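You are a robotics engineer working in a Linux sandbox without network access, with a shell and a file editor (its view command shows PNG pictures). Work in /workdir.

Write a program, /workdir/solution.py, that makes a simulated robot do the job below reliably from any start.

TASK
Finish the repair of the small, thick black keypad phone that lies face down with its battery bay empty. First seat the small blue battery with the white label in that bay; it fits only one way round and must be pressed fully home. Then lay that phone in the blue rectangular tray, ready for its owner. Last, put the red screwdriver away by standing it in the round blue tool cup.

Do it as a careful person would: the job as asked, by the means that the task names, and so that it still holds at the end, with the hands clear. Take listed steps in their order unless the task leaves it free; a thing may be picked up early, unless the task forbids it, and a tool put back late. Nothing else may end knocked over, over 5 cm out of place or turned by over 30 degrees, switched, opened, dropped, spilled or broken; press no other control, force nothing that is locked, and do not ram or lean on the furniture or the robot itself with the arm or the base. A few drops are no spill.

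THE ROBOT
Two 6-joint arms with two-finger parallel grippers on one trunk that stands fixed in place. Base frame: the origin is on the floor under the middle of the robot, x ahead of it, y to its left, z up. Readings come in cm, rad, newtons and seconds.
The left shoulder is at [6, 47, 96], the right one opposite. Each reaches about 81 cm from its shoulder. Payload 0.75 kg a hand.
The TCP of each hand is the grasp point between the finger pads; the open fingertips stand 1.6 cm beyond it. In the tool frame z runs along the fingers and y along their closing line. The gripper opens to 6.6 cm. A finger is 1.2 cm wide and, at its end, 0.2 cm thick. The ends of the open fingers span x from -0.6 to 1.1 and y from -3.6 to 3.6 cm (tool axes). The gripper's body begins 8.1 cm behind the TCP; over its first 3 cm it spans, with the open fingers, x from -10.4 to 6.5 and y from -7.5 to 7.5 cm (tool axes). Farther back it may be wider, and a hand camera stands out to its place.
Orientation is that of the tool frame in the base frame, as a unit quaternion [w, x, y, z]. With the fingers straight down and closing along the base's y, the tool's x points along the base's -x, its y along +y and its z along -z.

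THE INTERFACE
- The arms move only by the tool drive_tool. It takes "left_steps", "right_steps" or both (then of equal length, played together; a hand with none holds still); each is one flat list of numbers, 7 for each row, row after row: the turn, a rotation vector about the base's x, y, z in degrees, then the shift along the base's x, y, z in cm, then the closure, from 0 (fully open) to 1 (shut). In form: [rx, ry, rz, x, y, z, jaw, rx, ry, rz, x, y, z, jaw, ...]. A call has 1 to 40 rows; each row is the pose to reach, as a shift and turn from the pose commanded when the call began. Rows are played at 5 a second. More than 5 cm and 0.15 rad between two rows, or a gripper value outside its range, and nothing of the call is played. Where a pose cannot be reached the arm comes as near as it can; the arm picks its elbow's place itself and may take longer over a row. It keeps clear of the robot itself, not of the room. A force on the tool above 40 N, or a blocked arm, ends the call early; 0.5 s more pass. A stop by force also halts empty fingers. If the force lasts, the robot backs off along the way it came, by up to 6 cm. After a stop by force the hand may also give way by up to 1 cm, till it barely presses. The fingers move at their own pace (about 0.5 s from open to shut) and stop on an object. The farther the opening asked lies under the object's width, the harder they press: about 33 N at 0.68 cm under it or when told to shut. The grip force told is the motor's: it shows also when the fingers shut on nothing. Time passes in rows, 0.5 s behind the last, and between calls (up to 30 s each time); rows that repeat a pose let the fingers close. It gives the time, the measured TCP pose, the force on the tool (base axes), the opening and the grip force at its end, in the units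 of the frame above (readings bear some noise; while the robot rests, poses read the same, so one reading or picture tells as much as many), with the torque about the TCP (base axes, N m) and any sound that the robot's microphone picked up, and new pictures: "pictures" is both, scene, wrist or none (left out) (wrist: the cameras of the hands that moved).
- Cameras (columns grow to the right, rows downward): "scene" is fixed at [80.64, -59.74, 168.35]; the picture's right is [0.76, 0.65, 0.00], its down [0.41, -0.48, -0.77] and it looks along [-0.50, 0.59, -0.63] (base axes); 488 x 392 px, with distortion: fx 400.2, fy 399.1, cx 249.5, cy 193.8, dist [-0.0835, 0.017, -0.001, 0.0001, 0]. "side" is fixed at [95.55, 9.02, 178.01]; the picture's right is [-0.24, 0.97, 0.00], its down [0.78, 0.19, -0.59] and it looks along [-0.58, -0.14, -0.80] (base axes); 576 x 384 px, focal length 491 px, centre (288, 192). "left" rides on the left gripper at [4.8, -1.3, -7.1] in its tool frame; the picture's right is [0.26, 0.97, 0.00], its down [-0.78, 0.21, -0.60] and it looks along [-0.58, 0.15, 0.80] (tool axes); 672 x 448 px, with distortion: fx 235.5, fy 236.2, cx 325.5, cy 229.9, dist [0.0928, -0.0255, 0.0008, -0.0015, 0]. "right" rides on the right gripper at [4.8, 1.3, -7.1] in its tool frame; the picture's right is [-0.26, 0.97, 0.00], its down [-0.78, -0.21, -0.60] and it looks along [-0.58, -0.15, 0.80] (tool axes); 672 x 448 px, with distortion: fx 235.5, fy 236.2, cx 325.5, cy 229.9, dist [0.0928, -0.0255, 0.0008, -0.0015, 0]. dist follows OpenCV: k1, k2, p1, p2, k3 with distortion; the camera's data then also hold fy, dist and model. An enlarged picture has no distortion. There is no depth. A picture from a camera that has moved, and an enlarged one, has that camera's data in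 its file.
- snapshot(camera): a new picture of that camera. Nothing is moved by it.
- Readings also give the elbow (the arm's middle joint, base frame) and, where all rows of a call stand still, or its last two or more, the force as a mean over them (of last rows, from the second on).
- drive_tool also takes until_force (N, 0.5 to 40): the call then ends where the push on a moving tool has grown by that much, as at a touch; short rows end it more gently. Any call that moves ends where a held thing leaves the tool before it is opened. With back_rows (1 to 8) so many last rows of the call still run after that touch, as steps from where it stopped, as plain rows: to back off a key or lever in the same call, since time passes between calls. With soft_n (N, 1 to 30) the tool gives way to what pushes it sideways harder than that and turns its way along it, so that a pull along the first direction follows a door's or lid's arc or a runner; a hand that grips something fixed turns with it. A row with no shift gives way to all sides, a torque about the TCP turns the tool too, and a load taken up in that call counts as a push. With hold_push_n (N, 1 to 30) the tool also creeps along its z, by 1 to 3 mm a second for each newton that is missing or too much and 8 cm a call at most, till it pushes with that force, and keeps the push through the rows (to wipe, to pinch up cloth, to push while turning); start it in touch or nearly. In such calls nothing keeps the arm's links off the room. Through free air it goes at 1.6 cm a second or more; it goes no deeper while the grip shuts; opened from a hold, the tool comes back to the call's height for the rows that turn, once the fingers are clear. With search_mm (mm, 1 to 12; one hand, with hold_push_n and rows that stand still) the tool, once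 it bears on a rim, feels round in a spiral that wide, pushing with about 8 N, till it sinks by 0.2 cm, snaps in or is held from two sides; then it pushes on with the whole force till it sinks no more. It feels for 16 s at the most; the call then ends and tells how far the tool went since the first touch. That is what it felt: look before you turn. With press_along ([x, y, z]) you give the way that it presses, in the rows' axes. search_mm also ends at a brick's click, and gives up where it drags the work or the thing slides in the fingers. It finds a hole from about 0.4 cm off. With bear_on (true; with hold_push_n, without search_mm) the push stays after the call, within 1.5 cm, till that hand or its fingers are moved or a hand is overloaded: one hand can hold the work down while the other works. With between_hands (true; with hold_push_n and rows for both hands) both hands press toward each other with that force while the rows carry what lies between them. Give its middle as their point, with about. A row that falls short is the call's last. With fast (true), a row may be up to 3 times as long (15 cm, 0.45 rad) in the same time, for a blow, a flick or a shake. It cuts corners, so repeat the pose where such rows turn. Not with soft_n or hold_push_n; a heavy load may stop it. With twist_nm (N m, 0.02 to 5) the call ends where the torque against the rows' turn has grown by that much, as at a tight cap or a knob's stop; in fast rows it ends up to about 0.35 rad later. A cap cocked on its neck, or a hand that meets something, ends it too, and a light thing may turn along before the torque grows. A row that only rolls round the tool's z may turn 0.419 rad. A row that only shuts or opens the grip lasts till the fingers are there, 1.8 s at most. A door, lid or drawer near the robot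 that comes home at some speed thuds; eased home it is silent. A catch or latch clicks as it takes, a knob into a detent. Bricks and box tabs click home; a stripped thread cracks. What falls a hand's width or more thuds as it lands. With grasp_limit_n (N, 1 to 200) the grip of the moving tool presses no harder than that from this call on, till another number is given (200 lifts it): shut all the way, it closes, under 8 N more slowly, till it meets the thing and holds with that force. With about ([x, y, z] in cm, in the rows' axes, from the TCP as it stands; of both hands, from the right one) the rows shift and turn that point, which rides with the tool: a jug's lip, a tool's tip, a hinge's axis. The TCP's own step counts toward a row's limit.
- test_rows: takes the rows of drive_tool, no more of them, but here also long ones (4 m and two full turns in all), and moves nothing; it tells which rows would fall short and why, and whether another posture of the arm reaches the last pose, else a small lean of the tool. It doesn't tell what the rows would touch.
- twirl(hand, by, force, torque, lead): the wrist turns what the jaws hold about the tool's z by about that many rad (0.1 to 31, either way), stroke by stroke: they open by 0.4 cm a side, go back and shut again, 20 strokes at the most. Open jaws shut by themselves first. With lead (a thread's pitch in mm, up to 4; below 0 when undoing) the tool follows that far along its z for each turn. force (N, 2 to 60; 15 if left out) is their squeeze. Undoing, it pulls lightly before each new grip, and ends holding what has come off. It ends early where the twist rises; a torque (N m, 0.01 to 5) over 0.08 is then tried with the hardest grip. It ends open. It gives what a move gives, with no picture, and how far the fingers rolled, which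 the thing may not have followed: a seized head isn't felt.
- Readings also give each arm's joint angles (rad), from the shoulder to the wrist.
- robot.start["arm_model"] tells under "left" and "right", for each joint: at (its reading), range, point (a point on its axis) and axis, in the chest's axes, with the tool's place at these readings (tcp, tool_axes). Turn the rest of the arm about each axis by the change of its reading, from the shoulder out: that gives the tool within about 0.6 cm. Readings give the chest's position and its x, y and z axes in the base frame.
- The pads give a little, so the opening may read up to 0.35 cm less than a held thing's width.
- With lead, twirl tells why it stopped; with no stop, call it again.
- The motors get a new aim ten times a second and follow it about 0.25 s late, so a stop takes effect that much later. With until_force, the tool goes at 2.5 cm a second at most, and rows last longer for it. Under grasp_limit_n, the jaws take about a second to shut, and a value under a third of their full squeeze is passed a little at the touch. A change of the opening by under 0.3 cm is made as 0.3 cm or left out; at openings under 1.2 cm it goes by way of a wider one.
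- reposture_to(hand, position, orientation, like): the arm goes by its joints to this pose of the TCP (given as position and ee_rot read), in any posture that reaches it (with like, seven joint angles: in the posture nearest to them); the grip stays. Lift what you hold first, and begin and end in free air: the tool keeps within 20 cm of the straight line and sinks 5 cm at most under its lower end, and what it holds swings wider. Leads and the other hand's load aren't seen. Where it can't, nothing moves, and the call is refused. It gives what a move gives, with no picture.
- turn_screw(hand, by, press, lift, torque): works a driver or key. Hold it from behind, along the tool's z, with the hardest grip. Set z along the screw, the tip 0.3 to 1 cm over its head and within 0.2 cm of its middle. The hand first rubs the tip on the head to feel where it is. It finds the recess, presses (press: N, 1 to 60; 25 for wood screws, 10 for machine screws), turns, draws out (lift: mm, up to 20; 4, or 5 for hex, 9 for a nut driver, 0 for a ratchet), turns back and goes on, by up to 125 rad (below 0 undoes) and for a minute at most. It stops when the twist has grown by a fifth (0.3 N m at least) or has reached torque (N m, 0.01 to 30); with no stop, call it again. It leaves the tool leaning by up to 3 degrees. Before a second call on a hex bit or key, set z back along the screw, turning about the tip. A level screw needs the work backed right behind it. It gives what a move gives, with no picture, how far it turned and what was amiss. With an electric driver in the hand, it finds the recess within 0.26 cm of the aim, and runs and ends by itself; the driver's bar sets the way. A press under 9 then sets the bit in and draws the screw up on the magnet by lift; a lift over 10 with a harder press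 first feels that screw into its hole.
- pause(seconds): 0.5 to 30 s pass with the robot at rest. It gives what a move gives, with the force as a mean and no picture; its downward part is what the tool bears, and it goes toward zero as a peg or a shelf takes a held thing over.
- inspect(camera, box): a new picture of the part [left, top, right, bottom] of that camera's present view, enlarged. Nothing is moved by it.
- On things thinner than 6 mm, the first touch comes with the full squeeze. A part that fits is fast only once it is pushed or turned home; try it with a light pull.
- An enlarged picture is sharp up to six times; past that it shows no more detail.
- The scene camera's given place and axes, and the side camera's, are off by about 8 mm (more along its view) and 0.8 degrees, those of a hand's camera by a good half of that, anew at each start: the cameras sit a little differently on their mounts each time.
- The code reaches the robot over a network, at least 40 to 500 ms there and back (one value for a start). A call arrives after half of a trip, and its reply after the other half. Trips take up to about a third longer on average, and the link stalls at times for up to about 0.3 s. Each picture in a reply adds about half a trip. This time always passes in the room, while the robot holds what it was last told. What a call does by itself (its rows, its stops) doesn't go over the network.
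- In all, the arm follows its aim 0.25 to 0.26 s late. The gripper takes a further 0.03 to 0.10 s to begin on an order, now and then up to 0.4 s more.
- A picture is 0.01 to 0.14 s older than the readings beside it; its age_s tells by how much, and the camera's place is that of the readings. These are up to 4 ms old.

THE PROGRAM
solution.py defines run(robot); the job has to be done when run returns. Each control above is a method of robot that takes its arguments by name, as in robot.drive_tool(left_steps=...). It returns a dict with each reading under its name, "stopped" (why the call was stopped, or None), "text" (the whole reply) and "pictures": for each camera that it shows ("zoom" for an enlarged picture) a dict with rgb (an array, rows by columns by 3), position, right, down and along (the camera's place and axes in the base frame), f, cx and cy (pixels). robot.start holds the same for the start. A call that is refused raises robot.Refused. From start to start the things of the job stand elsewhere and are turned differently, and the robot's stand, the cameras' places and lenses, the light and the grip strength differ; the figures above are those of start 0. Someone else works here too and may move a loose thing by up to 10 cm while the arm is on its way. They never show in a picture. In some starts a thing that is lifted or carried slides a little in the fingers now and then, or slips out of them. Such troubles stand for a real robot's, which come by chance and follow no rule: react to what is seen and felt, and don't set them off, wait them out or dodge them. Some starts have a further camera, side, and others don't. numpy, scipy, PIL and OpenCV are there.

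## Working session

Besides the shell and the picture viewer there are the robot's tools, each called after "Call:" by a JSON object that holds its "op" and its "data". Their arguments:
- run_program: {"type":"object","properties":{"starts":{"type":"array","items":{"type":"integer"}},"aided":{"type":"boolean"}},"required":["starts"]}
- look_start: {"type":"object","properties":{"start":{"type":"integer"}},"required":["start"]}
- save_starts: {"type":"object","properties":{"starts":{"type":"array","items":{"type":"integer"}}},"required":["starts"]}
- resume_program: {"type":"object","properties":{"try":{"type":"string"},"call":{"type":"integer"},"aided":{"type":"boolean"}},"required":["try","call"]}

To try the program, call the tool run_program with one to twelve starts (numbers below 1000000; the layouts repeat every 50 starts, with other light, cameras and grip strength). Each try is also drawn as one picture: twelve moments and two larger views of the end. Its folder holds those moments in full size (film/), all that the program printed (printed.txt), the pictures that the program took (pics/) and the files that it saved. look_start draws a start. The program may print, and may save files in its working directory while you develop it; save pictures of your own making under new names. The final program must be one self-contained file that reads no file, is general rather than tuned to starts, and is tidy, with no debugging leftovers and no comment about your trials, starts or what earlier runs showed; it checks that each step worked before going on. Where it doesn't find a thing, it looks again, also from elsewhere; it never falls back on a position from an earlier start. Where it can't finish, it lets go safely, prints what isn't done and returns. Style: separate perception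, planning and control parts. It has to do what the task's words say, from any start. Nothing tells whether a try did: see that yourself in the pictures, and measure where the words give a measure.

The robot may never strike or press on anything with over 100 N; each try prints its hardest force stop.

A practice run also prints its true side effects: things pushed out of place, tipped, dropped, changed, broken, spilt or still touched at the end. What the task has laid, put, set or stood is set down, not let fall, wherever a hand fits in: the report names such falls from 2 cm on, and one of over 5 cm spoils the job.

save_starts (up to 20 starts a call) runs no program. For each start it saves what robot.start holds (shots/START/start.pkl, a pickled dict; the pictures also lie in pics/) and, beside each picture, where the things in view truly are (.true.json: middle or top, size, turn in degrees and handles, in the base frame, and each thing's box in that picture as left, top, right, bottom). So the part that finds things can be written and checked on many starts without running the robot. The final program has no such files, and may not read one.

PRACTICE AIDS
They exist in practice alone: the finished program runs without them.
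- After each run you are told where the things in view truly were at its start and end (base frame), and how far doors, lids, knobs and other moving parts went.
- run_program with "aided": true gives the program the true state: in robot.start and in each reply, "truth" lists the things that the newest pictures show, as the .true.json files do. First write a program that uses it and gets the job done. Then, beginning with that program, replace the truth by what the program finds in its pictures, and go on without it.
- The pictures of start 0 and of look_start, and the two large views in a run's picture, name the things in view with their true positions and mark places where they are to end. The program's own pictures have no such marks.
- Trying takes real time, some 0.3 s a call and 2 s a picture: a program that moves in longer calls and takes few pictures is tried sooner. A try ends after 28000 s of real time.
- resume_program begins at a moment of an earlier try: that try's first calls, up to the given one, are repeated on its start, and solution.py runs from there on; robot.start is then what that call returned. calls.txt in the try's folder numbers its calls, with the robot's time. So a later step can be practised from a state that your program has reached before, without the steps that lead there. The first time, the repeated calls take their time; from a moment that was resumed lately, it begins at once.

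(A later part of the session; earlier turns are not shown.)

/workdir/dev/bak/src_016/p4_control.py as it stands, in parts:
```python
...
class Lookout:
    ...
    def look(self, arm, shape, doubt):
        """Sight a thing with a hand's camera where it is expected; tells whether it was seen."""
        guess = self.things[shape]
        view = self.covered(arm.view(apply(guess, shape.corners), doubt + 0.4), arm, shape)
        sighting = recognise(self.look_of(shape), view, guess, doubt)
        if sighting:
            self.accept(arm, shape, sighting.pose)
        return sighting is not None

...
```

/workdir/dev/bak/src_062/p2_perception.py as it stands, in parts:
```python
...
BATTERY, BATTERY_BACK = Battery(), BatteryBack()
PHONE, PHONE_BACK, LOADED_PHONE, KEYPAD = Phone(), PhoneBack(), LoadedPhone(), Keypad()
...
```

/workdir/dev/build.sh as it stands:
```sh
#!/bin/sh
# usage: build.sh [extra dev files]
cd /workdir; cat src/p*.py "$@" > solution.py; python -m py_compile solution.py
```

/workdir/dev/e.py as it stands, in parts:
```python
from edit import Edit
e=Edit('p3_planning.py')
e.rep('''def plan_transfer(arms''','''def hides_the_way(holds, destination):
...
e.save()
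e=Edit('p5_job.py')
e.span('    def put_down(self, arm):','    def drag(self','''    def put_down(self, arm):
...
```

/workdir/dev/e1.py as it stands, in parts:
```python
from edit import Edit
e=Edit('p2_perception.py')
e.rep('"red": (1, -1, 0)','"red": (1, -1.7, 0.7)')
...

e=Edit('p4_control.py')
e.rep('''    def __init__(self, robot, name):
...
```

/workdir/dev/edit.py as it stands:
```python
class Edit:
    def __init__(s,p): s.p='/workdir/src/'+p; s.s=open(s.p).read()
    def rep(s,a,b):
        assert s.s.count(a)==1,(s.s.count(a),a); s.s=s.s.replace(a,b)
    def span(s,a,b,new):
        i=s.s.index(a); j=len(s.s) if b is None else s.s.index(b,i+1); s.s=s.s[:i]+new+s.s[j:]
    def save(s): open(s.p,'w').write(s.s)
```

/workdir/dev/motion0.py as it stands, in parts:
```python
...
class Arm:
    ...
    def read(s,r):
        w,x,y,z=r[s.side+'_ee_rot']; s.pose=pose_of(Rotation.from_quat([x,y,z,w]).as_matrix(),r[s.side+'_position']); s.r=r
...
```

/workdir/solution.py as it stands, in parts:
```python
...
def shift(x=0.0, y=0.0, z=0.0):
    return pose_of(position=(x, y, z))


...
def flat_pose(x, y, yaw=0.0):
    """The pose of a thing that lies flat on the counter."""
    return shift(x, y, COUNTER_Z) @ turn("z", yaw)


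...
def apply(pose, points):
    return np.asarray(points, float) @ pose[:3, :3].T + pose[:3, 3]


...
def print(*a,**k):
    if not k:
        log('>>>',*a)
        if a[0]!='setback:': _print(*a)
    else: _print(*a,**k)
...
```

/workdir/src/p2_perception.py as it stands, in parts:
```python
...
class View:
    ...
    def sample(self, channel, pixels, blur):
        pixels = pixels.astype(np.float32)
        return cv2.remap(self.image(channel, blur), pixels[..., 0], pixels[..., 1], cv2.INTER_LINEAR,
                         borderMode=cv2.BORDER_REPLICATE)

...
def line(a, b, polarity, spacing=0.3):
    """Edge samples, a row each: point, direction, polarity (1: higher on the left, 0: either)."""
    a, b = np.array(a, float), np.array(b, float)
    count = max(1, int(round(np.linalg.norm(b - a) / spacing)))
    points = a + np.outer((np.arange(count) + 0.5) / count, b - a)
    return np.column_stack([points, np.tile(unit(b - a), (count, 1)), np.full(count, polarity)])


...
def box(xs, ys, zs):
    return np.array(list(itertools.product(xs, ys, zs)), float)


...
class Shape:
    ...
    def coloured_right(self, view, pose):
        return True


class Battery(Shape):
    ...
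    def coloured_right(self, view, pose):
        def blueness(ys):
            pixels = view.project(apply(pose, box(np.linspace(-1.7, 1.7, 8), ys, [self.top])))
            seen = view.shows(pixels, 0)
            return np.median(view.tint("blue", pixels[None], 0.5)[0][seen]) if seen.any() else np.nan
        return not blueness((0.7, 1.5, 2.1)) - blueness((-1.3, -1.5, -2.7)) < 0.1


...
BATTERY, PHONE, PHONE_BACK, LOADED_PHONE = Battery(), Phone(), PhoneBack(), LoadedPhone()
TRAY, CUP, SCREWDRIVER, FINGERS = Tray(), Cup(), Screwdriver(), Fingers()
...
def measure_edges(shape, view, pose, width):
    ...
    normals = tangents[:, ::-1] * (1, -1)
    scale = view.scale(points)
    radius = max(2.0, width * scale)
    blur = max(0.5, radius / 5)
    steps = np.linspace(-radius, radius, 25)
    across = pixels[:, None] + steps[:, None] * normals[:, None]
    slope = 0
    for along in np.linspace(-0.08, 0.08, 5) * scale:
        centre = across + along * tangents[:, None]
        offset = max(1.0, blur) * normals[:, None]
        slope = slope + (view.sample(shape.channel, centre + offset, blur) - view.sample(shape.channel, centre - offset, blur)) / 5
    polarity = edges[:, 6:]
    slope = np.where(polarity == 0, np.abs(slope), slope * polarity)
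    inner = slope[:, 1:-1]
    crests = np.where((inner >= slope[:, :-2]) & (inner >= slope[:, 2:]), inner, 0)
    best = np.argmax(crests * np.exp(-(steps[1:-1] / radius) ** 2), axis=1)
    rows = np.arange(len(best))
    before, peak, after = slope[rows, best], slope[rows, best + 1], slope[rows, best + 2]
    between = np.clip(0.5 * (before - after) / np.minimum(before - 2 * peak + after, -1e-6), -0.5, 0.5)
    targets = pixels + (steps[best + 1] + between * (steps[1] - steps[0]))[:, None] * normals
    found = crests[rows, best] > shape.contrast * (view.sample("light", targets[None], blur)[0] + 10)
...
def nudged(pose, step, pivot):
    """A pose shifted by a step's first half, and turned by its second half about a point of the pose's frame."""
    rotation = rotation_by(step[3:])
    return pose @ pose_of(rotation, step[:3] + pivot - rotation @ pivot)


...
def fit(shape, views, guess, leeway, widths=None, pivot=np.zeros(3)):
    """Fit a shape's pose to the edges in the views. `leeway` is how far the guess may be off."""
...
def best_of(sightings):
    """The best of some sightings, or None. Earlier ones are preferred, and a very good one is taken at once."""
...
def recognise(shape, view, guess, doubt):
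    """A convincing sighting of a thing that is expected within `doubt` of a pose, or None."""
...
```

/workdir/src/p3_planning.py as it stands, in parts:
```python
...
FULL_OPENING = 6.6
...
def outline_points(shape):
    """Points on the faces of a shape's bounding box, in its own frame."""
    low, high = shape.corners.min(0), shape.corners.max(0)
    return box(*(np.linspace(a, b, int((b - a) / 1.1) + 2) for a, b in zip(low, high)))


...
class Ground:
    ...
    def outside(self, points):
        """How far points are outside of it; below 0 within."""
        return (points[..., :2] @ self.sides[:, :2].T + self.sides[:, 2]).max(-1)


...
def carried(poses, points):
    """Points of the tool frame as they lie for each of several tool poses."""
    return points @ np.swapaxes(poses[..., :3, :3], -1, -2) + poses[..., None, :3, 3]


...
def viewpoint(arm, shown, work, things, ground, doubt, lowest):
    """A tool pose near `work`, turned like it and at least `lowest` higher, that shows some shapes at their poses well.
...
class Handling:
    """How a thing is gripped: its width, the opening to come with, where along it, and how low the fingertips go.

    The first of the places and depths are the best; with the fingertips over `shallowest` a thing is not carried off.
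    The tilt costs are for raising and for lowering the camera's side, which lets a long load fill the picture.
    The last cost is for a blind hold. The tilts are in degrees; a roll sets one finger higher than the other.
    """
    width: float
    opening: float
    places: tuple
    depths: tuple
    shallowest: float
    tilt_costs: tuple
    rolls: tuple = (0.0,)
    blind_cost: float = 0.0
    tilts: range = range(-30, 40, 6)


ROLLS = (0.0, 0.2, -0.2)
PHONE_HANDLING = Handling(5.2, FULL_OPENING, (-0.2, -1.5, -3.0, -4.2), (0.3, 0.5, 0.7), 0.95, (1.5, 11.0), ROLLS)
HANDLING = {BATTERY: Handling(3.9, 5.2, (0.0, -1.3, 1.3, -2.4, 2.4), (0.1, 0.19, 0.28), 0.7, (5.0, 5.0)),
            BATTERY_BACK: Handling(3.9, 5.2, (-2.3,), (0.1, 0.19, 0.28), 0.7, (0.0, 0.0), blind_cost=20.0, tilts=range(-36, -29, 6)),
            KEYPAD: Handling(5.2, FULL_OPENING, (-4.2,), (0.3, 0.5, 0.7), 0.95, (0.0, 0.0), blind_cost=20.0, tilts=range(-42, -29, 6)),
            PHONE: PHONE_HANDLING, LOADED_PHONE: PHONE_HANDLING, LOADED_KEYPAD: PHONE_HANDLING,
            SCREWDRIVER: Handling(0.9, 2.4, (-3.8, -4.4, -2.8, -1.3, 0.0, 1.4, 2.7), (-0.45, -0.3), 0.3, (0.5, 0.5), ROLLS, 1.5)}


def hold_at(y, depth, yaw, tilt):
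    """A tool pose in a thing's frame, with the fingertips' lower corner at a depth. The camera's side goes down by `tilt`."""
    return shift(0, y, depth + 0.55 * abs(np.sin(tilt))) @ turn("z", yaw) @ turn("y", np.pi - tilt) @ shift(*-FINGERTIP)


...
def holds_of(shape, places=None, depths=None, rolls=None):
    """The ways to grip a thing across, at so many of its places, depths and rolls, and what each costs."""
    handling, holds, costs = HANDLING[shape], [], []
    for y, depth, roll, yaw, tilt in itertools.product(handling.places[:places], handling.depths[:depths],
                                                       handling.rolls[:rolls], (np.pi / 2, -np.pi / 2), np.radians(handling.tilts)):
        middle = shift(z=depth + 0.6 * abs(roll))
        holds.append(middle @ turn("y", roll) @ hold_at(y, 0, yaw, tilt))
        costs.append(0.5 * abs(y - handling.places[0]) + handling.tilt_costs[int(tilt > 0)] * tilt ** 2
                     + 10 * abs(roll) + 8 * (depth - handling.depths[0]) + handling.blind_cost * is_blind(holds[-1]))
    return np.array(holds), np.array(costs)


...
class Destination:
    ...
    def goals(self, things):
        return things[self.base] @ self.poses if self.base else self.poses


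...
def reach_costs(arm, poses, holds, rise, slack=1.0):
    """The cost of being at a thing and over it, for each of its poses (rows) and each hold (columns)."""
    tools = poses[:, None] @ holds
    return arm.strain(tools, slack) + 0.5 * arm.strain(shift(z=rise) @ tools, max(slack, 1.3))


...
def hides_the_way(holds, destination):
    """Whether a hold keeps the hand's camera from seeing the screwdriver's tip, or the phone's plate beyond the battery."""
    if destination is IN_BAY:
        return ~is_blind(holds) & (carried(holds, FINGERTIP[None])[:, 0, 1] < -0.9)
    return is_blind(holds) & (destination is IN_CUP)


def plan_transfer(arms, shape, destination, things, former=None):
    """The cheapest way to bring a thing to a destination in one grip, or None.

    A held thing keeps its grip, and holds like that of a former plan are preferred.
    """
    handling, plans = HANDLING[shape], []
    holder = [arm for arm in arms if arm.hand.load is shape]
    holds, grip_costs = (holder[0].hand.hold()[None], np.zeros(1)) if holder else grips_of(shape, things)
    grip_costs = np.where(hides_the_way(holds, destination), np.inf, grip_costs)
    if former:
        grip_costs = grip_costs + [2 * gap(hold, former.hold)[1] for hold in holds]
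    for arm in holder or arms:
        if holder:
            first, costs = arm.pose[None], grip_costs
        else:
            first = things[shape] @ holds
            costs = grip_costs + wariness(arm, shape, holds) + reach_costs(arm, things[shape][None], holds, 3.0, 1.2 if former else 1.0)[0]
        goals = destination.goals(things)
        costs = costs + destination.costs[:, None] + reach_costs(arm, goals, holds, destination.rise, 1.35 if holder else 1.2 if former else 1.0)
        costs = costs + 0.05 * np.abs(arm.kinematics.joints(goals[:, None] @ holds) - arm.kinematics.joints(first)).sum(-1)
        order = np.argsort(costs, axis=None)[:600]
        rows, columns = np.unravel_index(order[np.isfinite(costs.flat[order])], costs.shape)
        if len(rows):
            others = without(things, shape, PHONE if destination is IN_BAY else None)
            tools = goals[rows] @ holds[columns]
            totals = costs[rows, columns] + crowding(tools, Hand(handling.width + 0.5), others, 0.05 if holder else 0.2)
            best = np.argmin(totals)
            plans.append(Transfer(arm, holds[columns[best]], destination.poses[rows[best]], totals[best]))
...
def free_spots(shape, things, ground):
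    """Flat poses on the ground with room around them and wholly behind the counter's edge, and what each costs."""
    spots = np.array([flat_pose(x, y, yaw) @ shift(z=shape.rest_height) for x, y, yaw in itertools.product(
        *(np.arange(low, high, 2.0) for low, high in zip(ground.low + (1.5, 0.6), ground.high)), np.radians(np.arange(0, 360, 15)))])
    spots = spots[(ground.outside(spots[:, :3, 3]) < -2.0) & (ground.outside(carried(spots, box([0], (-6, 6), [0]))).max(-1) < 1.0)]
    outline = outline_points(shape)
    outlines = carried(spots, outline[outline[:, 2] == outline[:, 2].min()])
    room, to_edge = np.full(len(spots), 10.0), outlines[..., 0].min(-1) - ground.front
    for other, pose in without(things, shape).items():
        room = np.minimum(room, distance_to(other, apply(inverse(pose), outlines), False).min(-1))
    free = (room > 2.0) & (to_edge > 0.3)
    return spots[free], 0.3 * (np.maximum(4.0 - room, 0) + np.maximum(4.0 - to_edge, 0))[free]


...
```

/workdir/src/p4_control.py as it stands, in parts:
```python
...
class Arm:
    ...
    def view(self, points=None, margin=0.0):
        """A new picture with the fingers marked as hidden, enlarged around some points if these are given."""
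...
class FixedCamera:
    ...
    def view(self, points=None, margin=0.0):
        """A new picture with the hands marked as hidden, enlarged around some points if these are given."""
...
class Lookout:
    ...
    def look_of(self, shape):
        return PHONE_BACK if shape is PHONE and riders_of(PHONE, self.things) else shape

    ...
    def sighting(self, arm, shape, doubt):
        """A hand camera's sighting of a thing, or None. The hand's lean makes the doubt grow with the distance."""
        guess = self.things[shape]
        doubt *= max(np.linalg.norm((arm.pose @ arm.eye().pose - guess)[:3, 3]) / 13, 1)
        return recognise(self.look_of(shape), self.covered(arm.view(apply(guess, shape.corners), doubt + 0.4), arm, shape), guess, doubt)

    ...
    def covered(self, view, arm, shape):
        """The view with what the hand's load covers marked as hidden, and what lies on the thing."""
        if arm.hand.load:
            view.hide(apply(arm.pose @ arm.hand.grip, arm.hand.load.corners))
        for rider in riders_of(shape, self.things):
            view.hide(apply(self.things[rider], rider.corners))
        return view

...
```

```bash
cd /workdir; cp -r src dev/bak/src_063; dev/build.sh; awk '{ if (length($0)>130) print length($0)": "NR": "$0 }' solution.py | cut -c1-190; python -m pyflakes solution.py 2>&1 | head; wc solution.py; for d in runs/063*; do echo == $d; grep -E '>>>|DRAG|STOPPED|HEARD|Error' $d/log.txt | cut -c1-140 | head -14; done
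```

```text
146: 326:                 edges += [line((x, -4.6, self.rim), (x, 1.5, self.rim), -side, 0.5), line((x, -4.6, self.floor), (x, 1.2, self.floor), side, 0.7)]
131: 593:         slope = slope + (view.sample(shape.channel, centre + offset, blur) - view.sample(shape.channel, centre - offset, blur)) / 5
141: 759:     starts = (nudged(guess, np.array([0, *slide, swing, 0, 0]), pivot) for swing in (0, 0.2, -0.2, 0.4, -0.4, 0.6, -0.6) for slide in slides)
132: 760:     sightings = (fit(shape, [view], start, (0.25, 0.5, 0.35, 0.17, 0.04, 0.04), shape.search_widths[1:], pivot) for start in starts)
141: 773:     sightings = (fit(SCREWDRIVER, [view], start, (1.5, 0.2, 1.5, 0.1, 0.02, 0.05), SCREWDRIVER.search_widths[1:], pivot) for start in starts)
132: 774:     return best_of(sighting for sighting in sightings if sighting.support > 0.4 and SCREWDRIVER.coloured_right(view, sighting.pose))
133: 1080:             BATTERY_BACK: Handling(3.9, 5.2, (-2.3,), (0.1, 0.19, 0.28), 0.7, (0.0, 0.0), blind_cost=20.0, tilts=range(-36, -29, 6)),
135: 1081:             KEYPAD: Handling(5.2, FULL_OPENING, (-4.2,), (0.3, 0.5, 0.7), 0.95, (0.0, 0.0), blind_cost=20.0, tilts=range(-42, -29, 6)),
132: 1100:                                                        handling.rolls[:rolls], (np.pi / 2, -np.pi / 2), np.radians(handling.tilts)):
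136: 1240:     failures = sum(np.linalg.norm((holds - hold) * (4, 4, 4, 1), axis=(1, 2)) < 1 for thing, hold in arm.failed_holds if thing is shape)
139: 1267:             costs = grip_costs + wariness(arm, shape, holds) + reach_costs(arm, things[shape][None], holds, 3.0, 1.2 if former else 1.0)[0]
145: 1269:         costs = costs + destination.costs[:, None] + reach_costs(arm, goals, holds, destination.rise, 1.35 if holder else 1.2 if former else 1.0)
141: 1303:     return np.min([costs + reach_costs(arm, starts, holds, 3.0) + reach_costs(arm, destination.goals(things), holds, destination.rise).min(0)
133: 1310:         *(np.arange(low, high, 2.0) for low, high in zip(ground.low + (1.5, 0.6), ground.high)), np.radians(np.arange(0, 360, 15)))])
132: 1311:     spots = spots[(ground.outside(spots[:, :3, 3]) < -2.0) & (ground.outside(carried(spots, box([0], (-6, 6), [0]))).max(-1) < 1.0)]
131: 1502:         """Move straight to a near target, and correct until the reading is within the tolerance or the hand bears on something."""
137: 1732:         return recognise(self.look_of(shape), self.covered(arm.view(apply(guess, shape.corners), doubt + 0.4), arm, shape), guess, doubt)
132: 1902:             pose = viewpoint(arm, shown, self.things[shape] @ work, self.things, self.ground, doubt + farther, lowest + 2 * farther)
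python3.13: No module named pyflakes
  2324  13311 111321 solution.py
== runs/063_start690
 10   11.5 >>> NO FLIP PLAN
 10   11.5 >>> Done: the battery is home, the phone lies in the tray and the screwdriver stands in the cup.
== runs/063_start691
 31   64.4 STOPPED stopped in row 22 (right hand): the held thing left the tool; the commanded pose is now the measured one
 31   64.4 >>> setback: the phone slipped out of the fingers
 64  137.2 >>> setback: injected
201  454.0 >>> setback: cannot find the phone
209  483.6 DRAG phone [-1.3   0.75  0.  ] [  44.99    9.22   90.     -0.     -0.   -179.68] tilt 0
218  499.9 >>> setback: no grip turns the phone over
221  503.8 DRAG phone [-0.39  1.45  0.  ] [  44.02    9.94   90.     -0.     -0.   -179.52] tilt 0
228  516.4 >>> setback: no grip turns the phone over
237  538.1 DRAG phone [0.  1.5 0. ] [  43.58   11.08   90.     -0.     -0.   -179.41] tilt 0
245  552.2 >>> setback: no grip turns the phone over
254  574.6 DRAG phone [0.39 1.45 0.  ] [  43.38   12.15   90.     -0.     -0.   -179.53] tilt 0
262  589.0 >>> setback: no grip turns the phone over
271  610.4 DRAG phone [-1.5  0.   0. ] [  43.65   13.12   90.     -0.     -0.   -179.8 ] tilt 0
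279  624.6 >>> setback: no grip turns the phone over
== runs/063_start692
 37   69.0 >>> setback: injected
180  380.3 >>> setback: cannot find the phone
227  473.1 STOPPED stopped in row 6 (right hand): the held thing left the tool; the commanded pose is now the measured one
227  473.1 >>> setback: the phone slipped out of the fingers
311  582.4 HEARD  snap
317  588.8 >>> Done: the battery is home, the phone lies in the tray and the screwdriver stands in the cup.
== runs/063_start693
 16   39.6 >>> setback: the phone has moved
 44   95.2 >>> setback: injected
191  460.0 >>> setback: cannot find the phone
314  712.4 HEARD  snap
321  719.5 >>> Done: the battery is home, the phone lies in the tray and the screwdriver stands in the cup.
== runs/063_start694
 12    9.8 >>> NO FLIP PLAN
 12    9.8 >>> Done: the battery is home, the phone lies in the tray and the screwdriver stands in the cup.
== runs/063_start695
 21   41.9 >>> setback: the phone has moved
 44   74.0 STOPPED stopped in row 6 (right hand): the held thing left the tool; the commanded pose is now the measured one
 44   74.0 >>> setback: the phone slipped out of the fingers
 81  134.6 >>> setback: injected
225  462.1 >>> setback: cannot find the phone
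301  585.0 HEARD  snap
306  589.9 >>> Done: the battery is home, the phone lies in the tray and the screwdriver stands in the cup.
== runs/063_start696
 37   67.2 >>> setback: injected
192  402.6 >>> setback: cannot find the phone
257  525.4 STOPPED stopped in row 6 (left hand): the held thing left the tool; the commanded pose is now the measured one
257  525.4 >>> setback: the phone slipped out of the fingers
309  601.3 STOPPED stopped in row 7 (right hand): the held thing left the tool; the commanded pose is now the measured one
309  601.3 >>> setback: the battery slipped out of the fingers
360  661.8 HEARD  snap
366  668.8 >>> Done: the battery is home, the phone lies in the tray and the screwdriver stands in the cup.
== runs/063_start697
 12   11.3 >>> NO FLIP PLAN
 12   11.3 >>> Done: the battery is home, the phone lies in the tray and the screwdriver stands in the cup.
```

```bash
cd /workdir/dev; python - <<'E'
from edit import Edit
e=Edit('p2_perception.py')
e.rep('''                edges += [line((x, -4.6, self.rim), (x, 1.5, self.rim), -side, 0.5), line((x, -4.6, self.floor), (x, 1.2, self.floor), side, 0.7)]
''','''                edges += [line((x, -4.6, self.rim), (x, 1.5, self.rim), -side, 0.5),
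                          line((x, -4.6, self.floor), (x, 1.2, self.floor), side, 0.7)]
''')
e.rep('''        centre = across + along * tangents[:, None]
        offset = max(1.0, blur) * normals[:, None]
        slope = slope + (view.sample(shape.channel, centre + offset, blur) - view.sample(shape.channel, centre - offset, blur)) / 5
''','''        centre = across + along * tangents[:, None]
        offset = max(1.0, blur) * normals[:, None]
        left, right = view.sample(shape.channel, centre + offset, blur), view.sample(shape.channel, centre - offset, blur)
        slope = slope + (left - right) / 5
''')
e.rep('''    starts = (nudged(guess, np.array([0, *slide, swing, 0, 0]), pivot) for swing in (0, 0.2, -0.2, 0.4, -0.4, 0.6, -0.6) for slide in slides)
    sightings = (fit(shape, [view], start, (0.25, 0.5, 0.35, 0.17, 0.04, 0.04), shape.search_widths[1:], pivot) for start in starts)
''','''    swings, leeway = (0, 0.2, -0.2, 0.4, -0.4, 0.6, -0.6), (0.25, 0.5, 0.35, 0.17, 0.04, 0.04)
    starts = (nudged(guess, np.array([0, *slide, swing, 0, 0]), pivot) for swing in swings for slide in slides)
    sightings = (fit(shape, [view], start, leeway, shape.search_widths[1:], pivot) for start in starts)
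''')
e.rep('''    sightings = (fit(SCREWDRIVER, [view], start, (1.5, 0.2, 1.5, 0.1, 0.02, 0.05), SCREWDRIVER.search_widths[1:], pivot) for start in starts)
    return best_of(sighting for sighting in sightings if sighting.support > 0.4 and SCREWDRIVER.coloured_right(view, sighting.pose))
''','''    leeway = (1.5, 0.2, 1.5, 0.1, 0.02, 0.05)
    sightings = (fit(SCREWDRIVER, [view], start, leeway, SCREWDRIVER.search_widths[1:], pivot) for start in starts)
    return best_of(sighting for sighting in sightings
                   if sighting.support > 0.4 and SCREWDRIVER.coloured_right(view, sighting.pose))
''')
e.save()
e=Edit('p3_planning.py')
e.span('PHONE_HANDLING = ','\n\ndef hold_at','''PHONE_HANDLING = Handling(5.2, FULL_OPENING, (-0.2, -1.5, -3.0, -4.2), (0.3, 0.5, 0.7), 0.95, (1.5, 11.0), ROLLS)
HANDLING = {
    BATTERY: Handling(3.9, 5.2, (0.0, -1.3, 1.3, -2.4, 2.4), (0.1, 0.19, 0.28), 0.7, (5.0, 5.0)),
    PHONE: PHONE_HANDLING,
    LOADED_PHONE: PHONE_HANDLING,
    SCREWDRIVER: Handling(0.9, 2.4, (-3.8, -4.4, -2.8, -1.3, 0.0, 1.4, 2.7), (-0.45, -0.3), 0.3, (0.5, 0.5), ROLLS, 1.5),
    BATTERY_BACK: Handling(3.9, 5.2, (-2.3,), (0.1, 0.19, 0.28), 0.7, (0.0, 0.0), blind_cost=20.0, tilts=(-36, -30)),
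    KEYPAD: Handling(5.2, FULL_OPENING, (-4.2,), (0.3, 0.5, 0.7), 0.95, (0.0, 0.0), blind_cost=20.0, tilts=(-42, -36, -30)),
    LOADED_KEYPAD: PHONE_HANDLING,
}
''')
e.rep("    tilts: range = range(-30, 40, 6)\n","    tilts: tuple = tuple(range(-30, 40, 6))\n")
e.rep('''    for y, depth, roll, yaw, tilt in itertools.product(handling.places[:places], handling.depths[:depths],
                                                       handling.rolls[:rolls], (np.pi / 2, -np.pi / 2), np.radians(handling.tilts)):
''','''    for y, depth, roll, yaw, tilt in itertools.product(handling.places[:places], handling.depths[:depths], handling.rolls[:rolls],
                                                       (np.pi / 2, -np.pi / 2), np.radians(handling.tilts)):
''')
e.rep('''    failures = sum(np.linalg.norm((holds - hold) * (4, 4, 4, 1), axis=(1, 2)) < 1 for thing, hold in arm.failed_holds if thing is shape)
''','''    failed = [hold for thing, hold in arm.failed_holds if thing is shape]
    failures = sum(np.linalg.norm((holds - hold) * (4, 4, 4, 1), axis=(1, 2)) < 1 for hold in failed)
''')
e.rep('''    grip_costs = np.where(hides_the_way(holds, destination), np.inf, grip_costs)
''','''    grip_costs = np.where(hides_the_way(holds, destination), np.inf, grip_costs)
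    slack = 1.35 if holder else 1.2 if former else 1.0
''')
e.rep("holds, 3.0, 1.2 if former else 1.0)[0]","holds, 3.0, slack)[0]")
e.rep("destination.rise, 1.35 if holder else 1.2 if former else 1.0)","destination.rise, slack)")
e.rep('''    return np.min([costs + reach_costs(arm, starts, holds, 3.0) + reach_costs(arm, destination.goals(things), holds, destination.rise).min(0)
''','''    goals = destination.goals(things)
    return np.min([costs + reach_costs(arm, starts, holds, 3.0) + reach_costs(arm, goals, holds, destination.rise).min(0)
''')
e.span('    spots = np.array([flat_pose(x, y, yaw) @ shift(z=shape.rest_height) for x, y, yaw in itertools.product(','    outline = outline_points(shape)\n    outlines','''    xs, ys = (np.arange(low, high, 2.0) for low, high in zip(ground.low + (1.5, 0.6), ground.high))
    spots = np.array([flat_pose(*spot) @ shift(z=shape.rest_height) for spot in box(xs, ys, np.radians(np.arange(0, 360, 15)))])
    ends = carried(spots, box([0], (-6, 6), [0]))
    spots = spots[(ground.outside(spots[:, :3, 3]) < -2.0) & (ground.outside(ends).max(-1) < 1.0)]
''')
e.save()
e=Edit('p4_control.py')
e.rep('"""Move straight to a near target, and correct until the reading is within the tolerance or the hand bears on something."""','"""Move straight to a near target, and correct until it is within the tolerance or the hand bears on something."""')
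e.rep('''        return recognise(self.look_of(shape), self.covered(arm.view(apply(guess, shape.corners), doubt + 0.4), arm, shape), guess, doubt)
''','''        view = self.covered(arm.view(apply(guess, shape.corners), doubt + 0.4), arm, shape)
        return recognise(self.look_of(shape), view, guess, doubt)
''')
e.save()
e=Edit('p5_job.py')
e.rep('''            pose = viewpoint(arm, shown, self.things[shape] @ work, self.things, self.ground, doubt + farther, lowest + 2 * farther)
''','''            tool = self.things[shape] @ work
            pose = viewpoint(arm, shown, tool, self.things, self.ground, doubt + farther, lowest + 2 * farther)
''')
e.save()
E
cd ..; dev/build.sh; awk '{ if (length($0)>130) print length($0)": "NR": "$0 }' solution.py | cut -c1-190; cat dev/t_plan.py | head -30; cd dev; timeout 500 python t_plan.py 0 6 | tail -12
python - <<'E'
# unused names
import ast,re
s=open('/workdir/solution.py').read(); t=ast.parse(s)
names=[n.name for n in ast.walk(t) if isinstance(n,(ast.FunctionDef,ast.ClassDef))]+[x.id for n in t.body if isinstance(n,ast.Assign) for tg in n.targets for x in ast.walk(tg) if isinstance(x,ast.Name)]
print([n for n in set(names) if len(re.findall(r'\b'+n+r'\b',s))<2])
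E
```

```text
from lib import *
from common import *
class A:
    def __init__(s,start,side): s.side=side; s.kinematics=Kinematics(start,side); s.hand=Hand(); s.failed_holds=[]
    def strain(s,p,slack=1.0): return s.kinematics.strain(p,slack)
def desc(p):
    if p is None: return 'none'
    h=p.hold; tip=apply(h,FINGERTIP); tilt=-np.degrees(np.arcsin(h[2,0]))
    return '%s %.1f y%.1f t%.0f'%(p.arm.side[0],p.cost,tip[1],tilt)
def layout(s):
    t=truth(s); T={sh:true_pose(t,sh) for sh in (BATTERY,PHONE,TRAY,CUP,SCREWDRIVER)}
    if T[BATTERY] is None: T[BATTERY]=flat_pose(49,-13,-np.pi/2)
    return T
if __name__=='__main__':
  d=load(0); arms=[A(d,x) for x in ('left','right')]
  for s in range(int(sys.argv[1]),int(sys.argv[2])):
    T=layout(s); t0=time.time()
    ground=Ground(T)
    out='%d: '%s
    direct=onward_cost(arms,PHONE,T); spot,c=plan_detour(arms,PHONE,T,ground)
    out+='direct %.1f detour %.1f '%(direct,c)
    if c+1<direct:
        out+='[%s to (%.0f,%.0f,%.0f)] '%(desc(plan_transfer(arms,PHONE,on_counter(spot),T)),*spot[:2,3],np.degrees(yaw_of(spot))); T[PHONE]=spot
    out+='bat[%s] pho[%s] '%(desc(plan_transfer(arms,BATTERY,IN_BAY,T)),desc(plan_transfer(arms,PHONE,IN_TRAY,T)))
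    T=without(T,PHONE,BATTERY)
    direct=onward_cost(arms,SCREWDRIVER,T); spot,c=plan_detour(arms,SCREWDRIVER,T,ground)
    out+='| direct %.1f detour %.1f '%(direct,c)
    if c+1.5<direct:
        out+='[%s to (%.0f,%.0f,%.0f)] '%(desc(plan_transfer(arms,SCREWDRIVER,on_counter(spot),T)),*spot[:2,3],np.degrees(yaw_of(spot))); T[SCREWDRIVER]=spot
    p=plan_transfer(arms,SCREWDRIVER,IN_CUP,T)
0: direct 2.7 detour 3.2 bat[r 0.4 y0.0 t6] pho[l 2.3 y-0.2 t-12] | direct 1.7 detour 2.2 scr[l 1.7 y-3.8 t-12] tool 70 13s
1: direct 7.7 detour 7.2 bat[r 0.5 y0.0 t0] pho[r 7.2 y-0.2 t30] | direct 4.7 detour 2.5 [r 0.5 y-3.8 t18 to (42,-12,45)] scr[r 1.9 y-4.4 t-18] tool 80 14s
2: direct 8.3 detour 4.0 [r 0.3 y-0.2 t0 to (34,-4,0)] bat[r 0.3 y0.0 t0] pho[l 2.9 y-0.2 t-18] | direct 5.6 detour 3.0 [l 0.7 y-3.8 t18 to (38,4,0)] scr[r 2.3 y-4.4 t-12] tool 86 12s
3: direct 2.9 detour 3.2 bat[r 0.5 y0.0 t6] pho[l 2.4 y-0.2 t-12] | direct 1.5 detour 2.1 scr[l 1.5 y-3.8 t-18] tool 64 13s
4: direct 8.3 detour 3.2 [r 0.5 y-0.2 t6 to (35,-1,0)] bat[r 0.4 y0.0 t6] pho[l 2.1 y-0.2 t-12] | direct 9.5 detour 5.0 [l 3.1 y-3.8 t23 to (45,11,150)] scr[l 1.7 y-3.8 t-12] tool 70 13s
5: direct 4.2 detour 3.4 bat[r 0.3 y0.0 t0] pho[l 3.9 y-0.2 t-18] | direct 2.0 detour 2.4 scr[l 2.0 y-4.4 t-18] tool 80 13s
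['run']
```

```bash
cd /workdir; cp -r src dev/bak/src_064; cp solution.py dev/bak/final_b.py; md5sum solution.py; tail -3 solution.py
```

```text
cc7443d29e46b29bf95453b5e7b46385  solution.py
        print("Done: the battery is home, the phone lies in the tray and the screwdriver stands in the cup.")
    if persist(robot, repair.worker, repair.worker.clear_hands, (), 3):
        print("Not done: taking the hands clear.")
```

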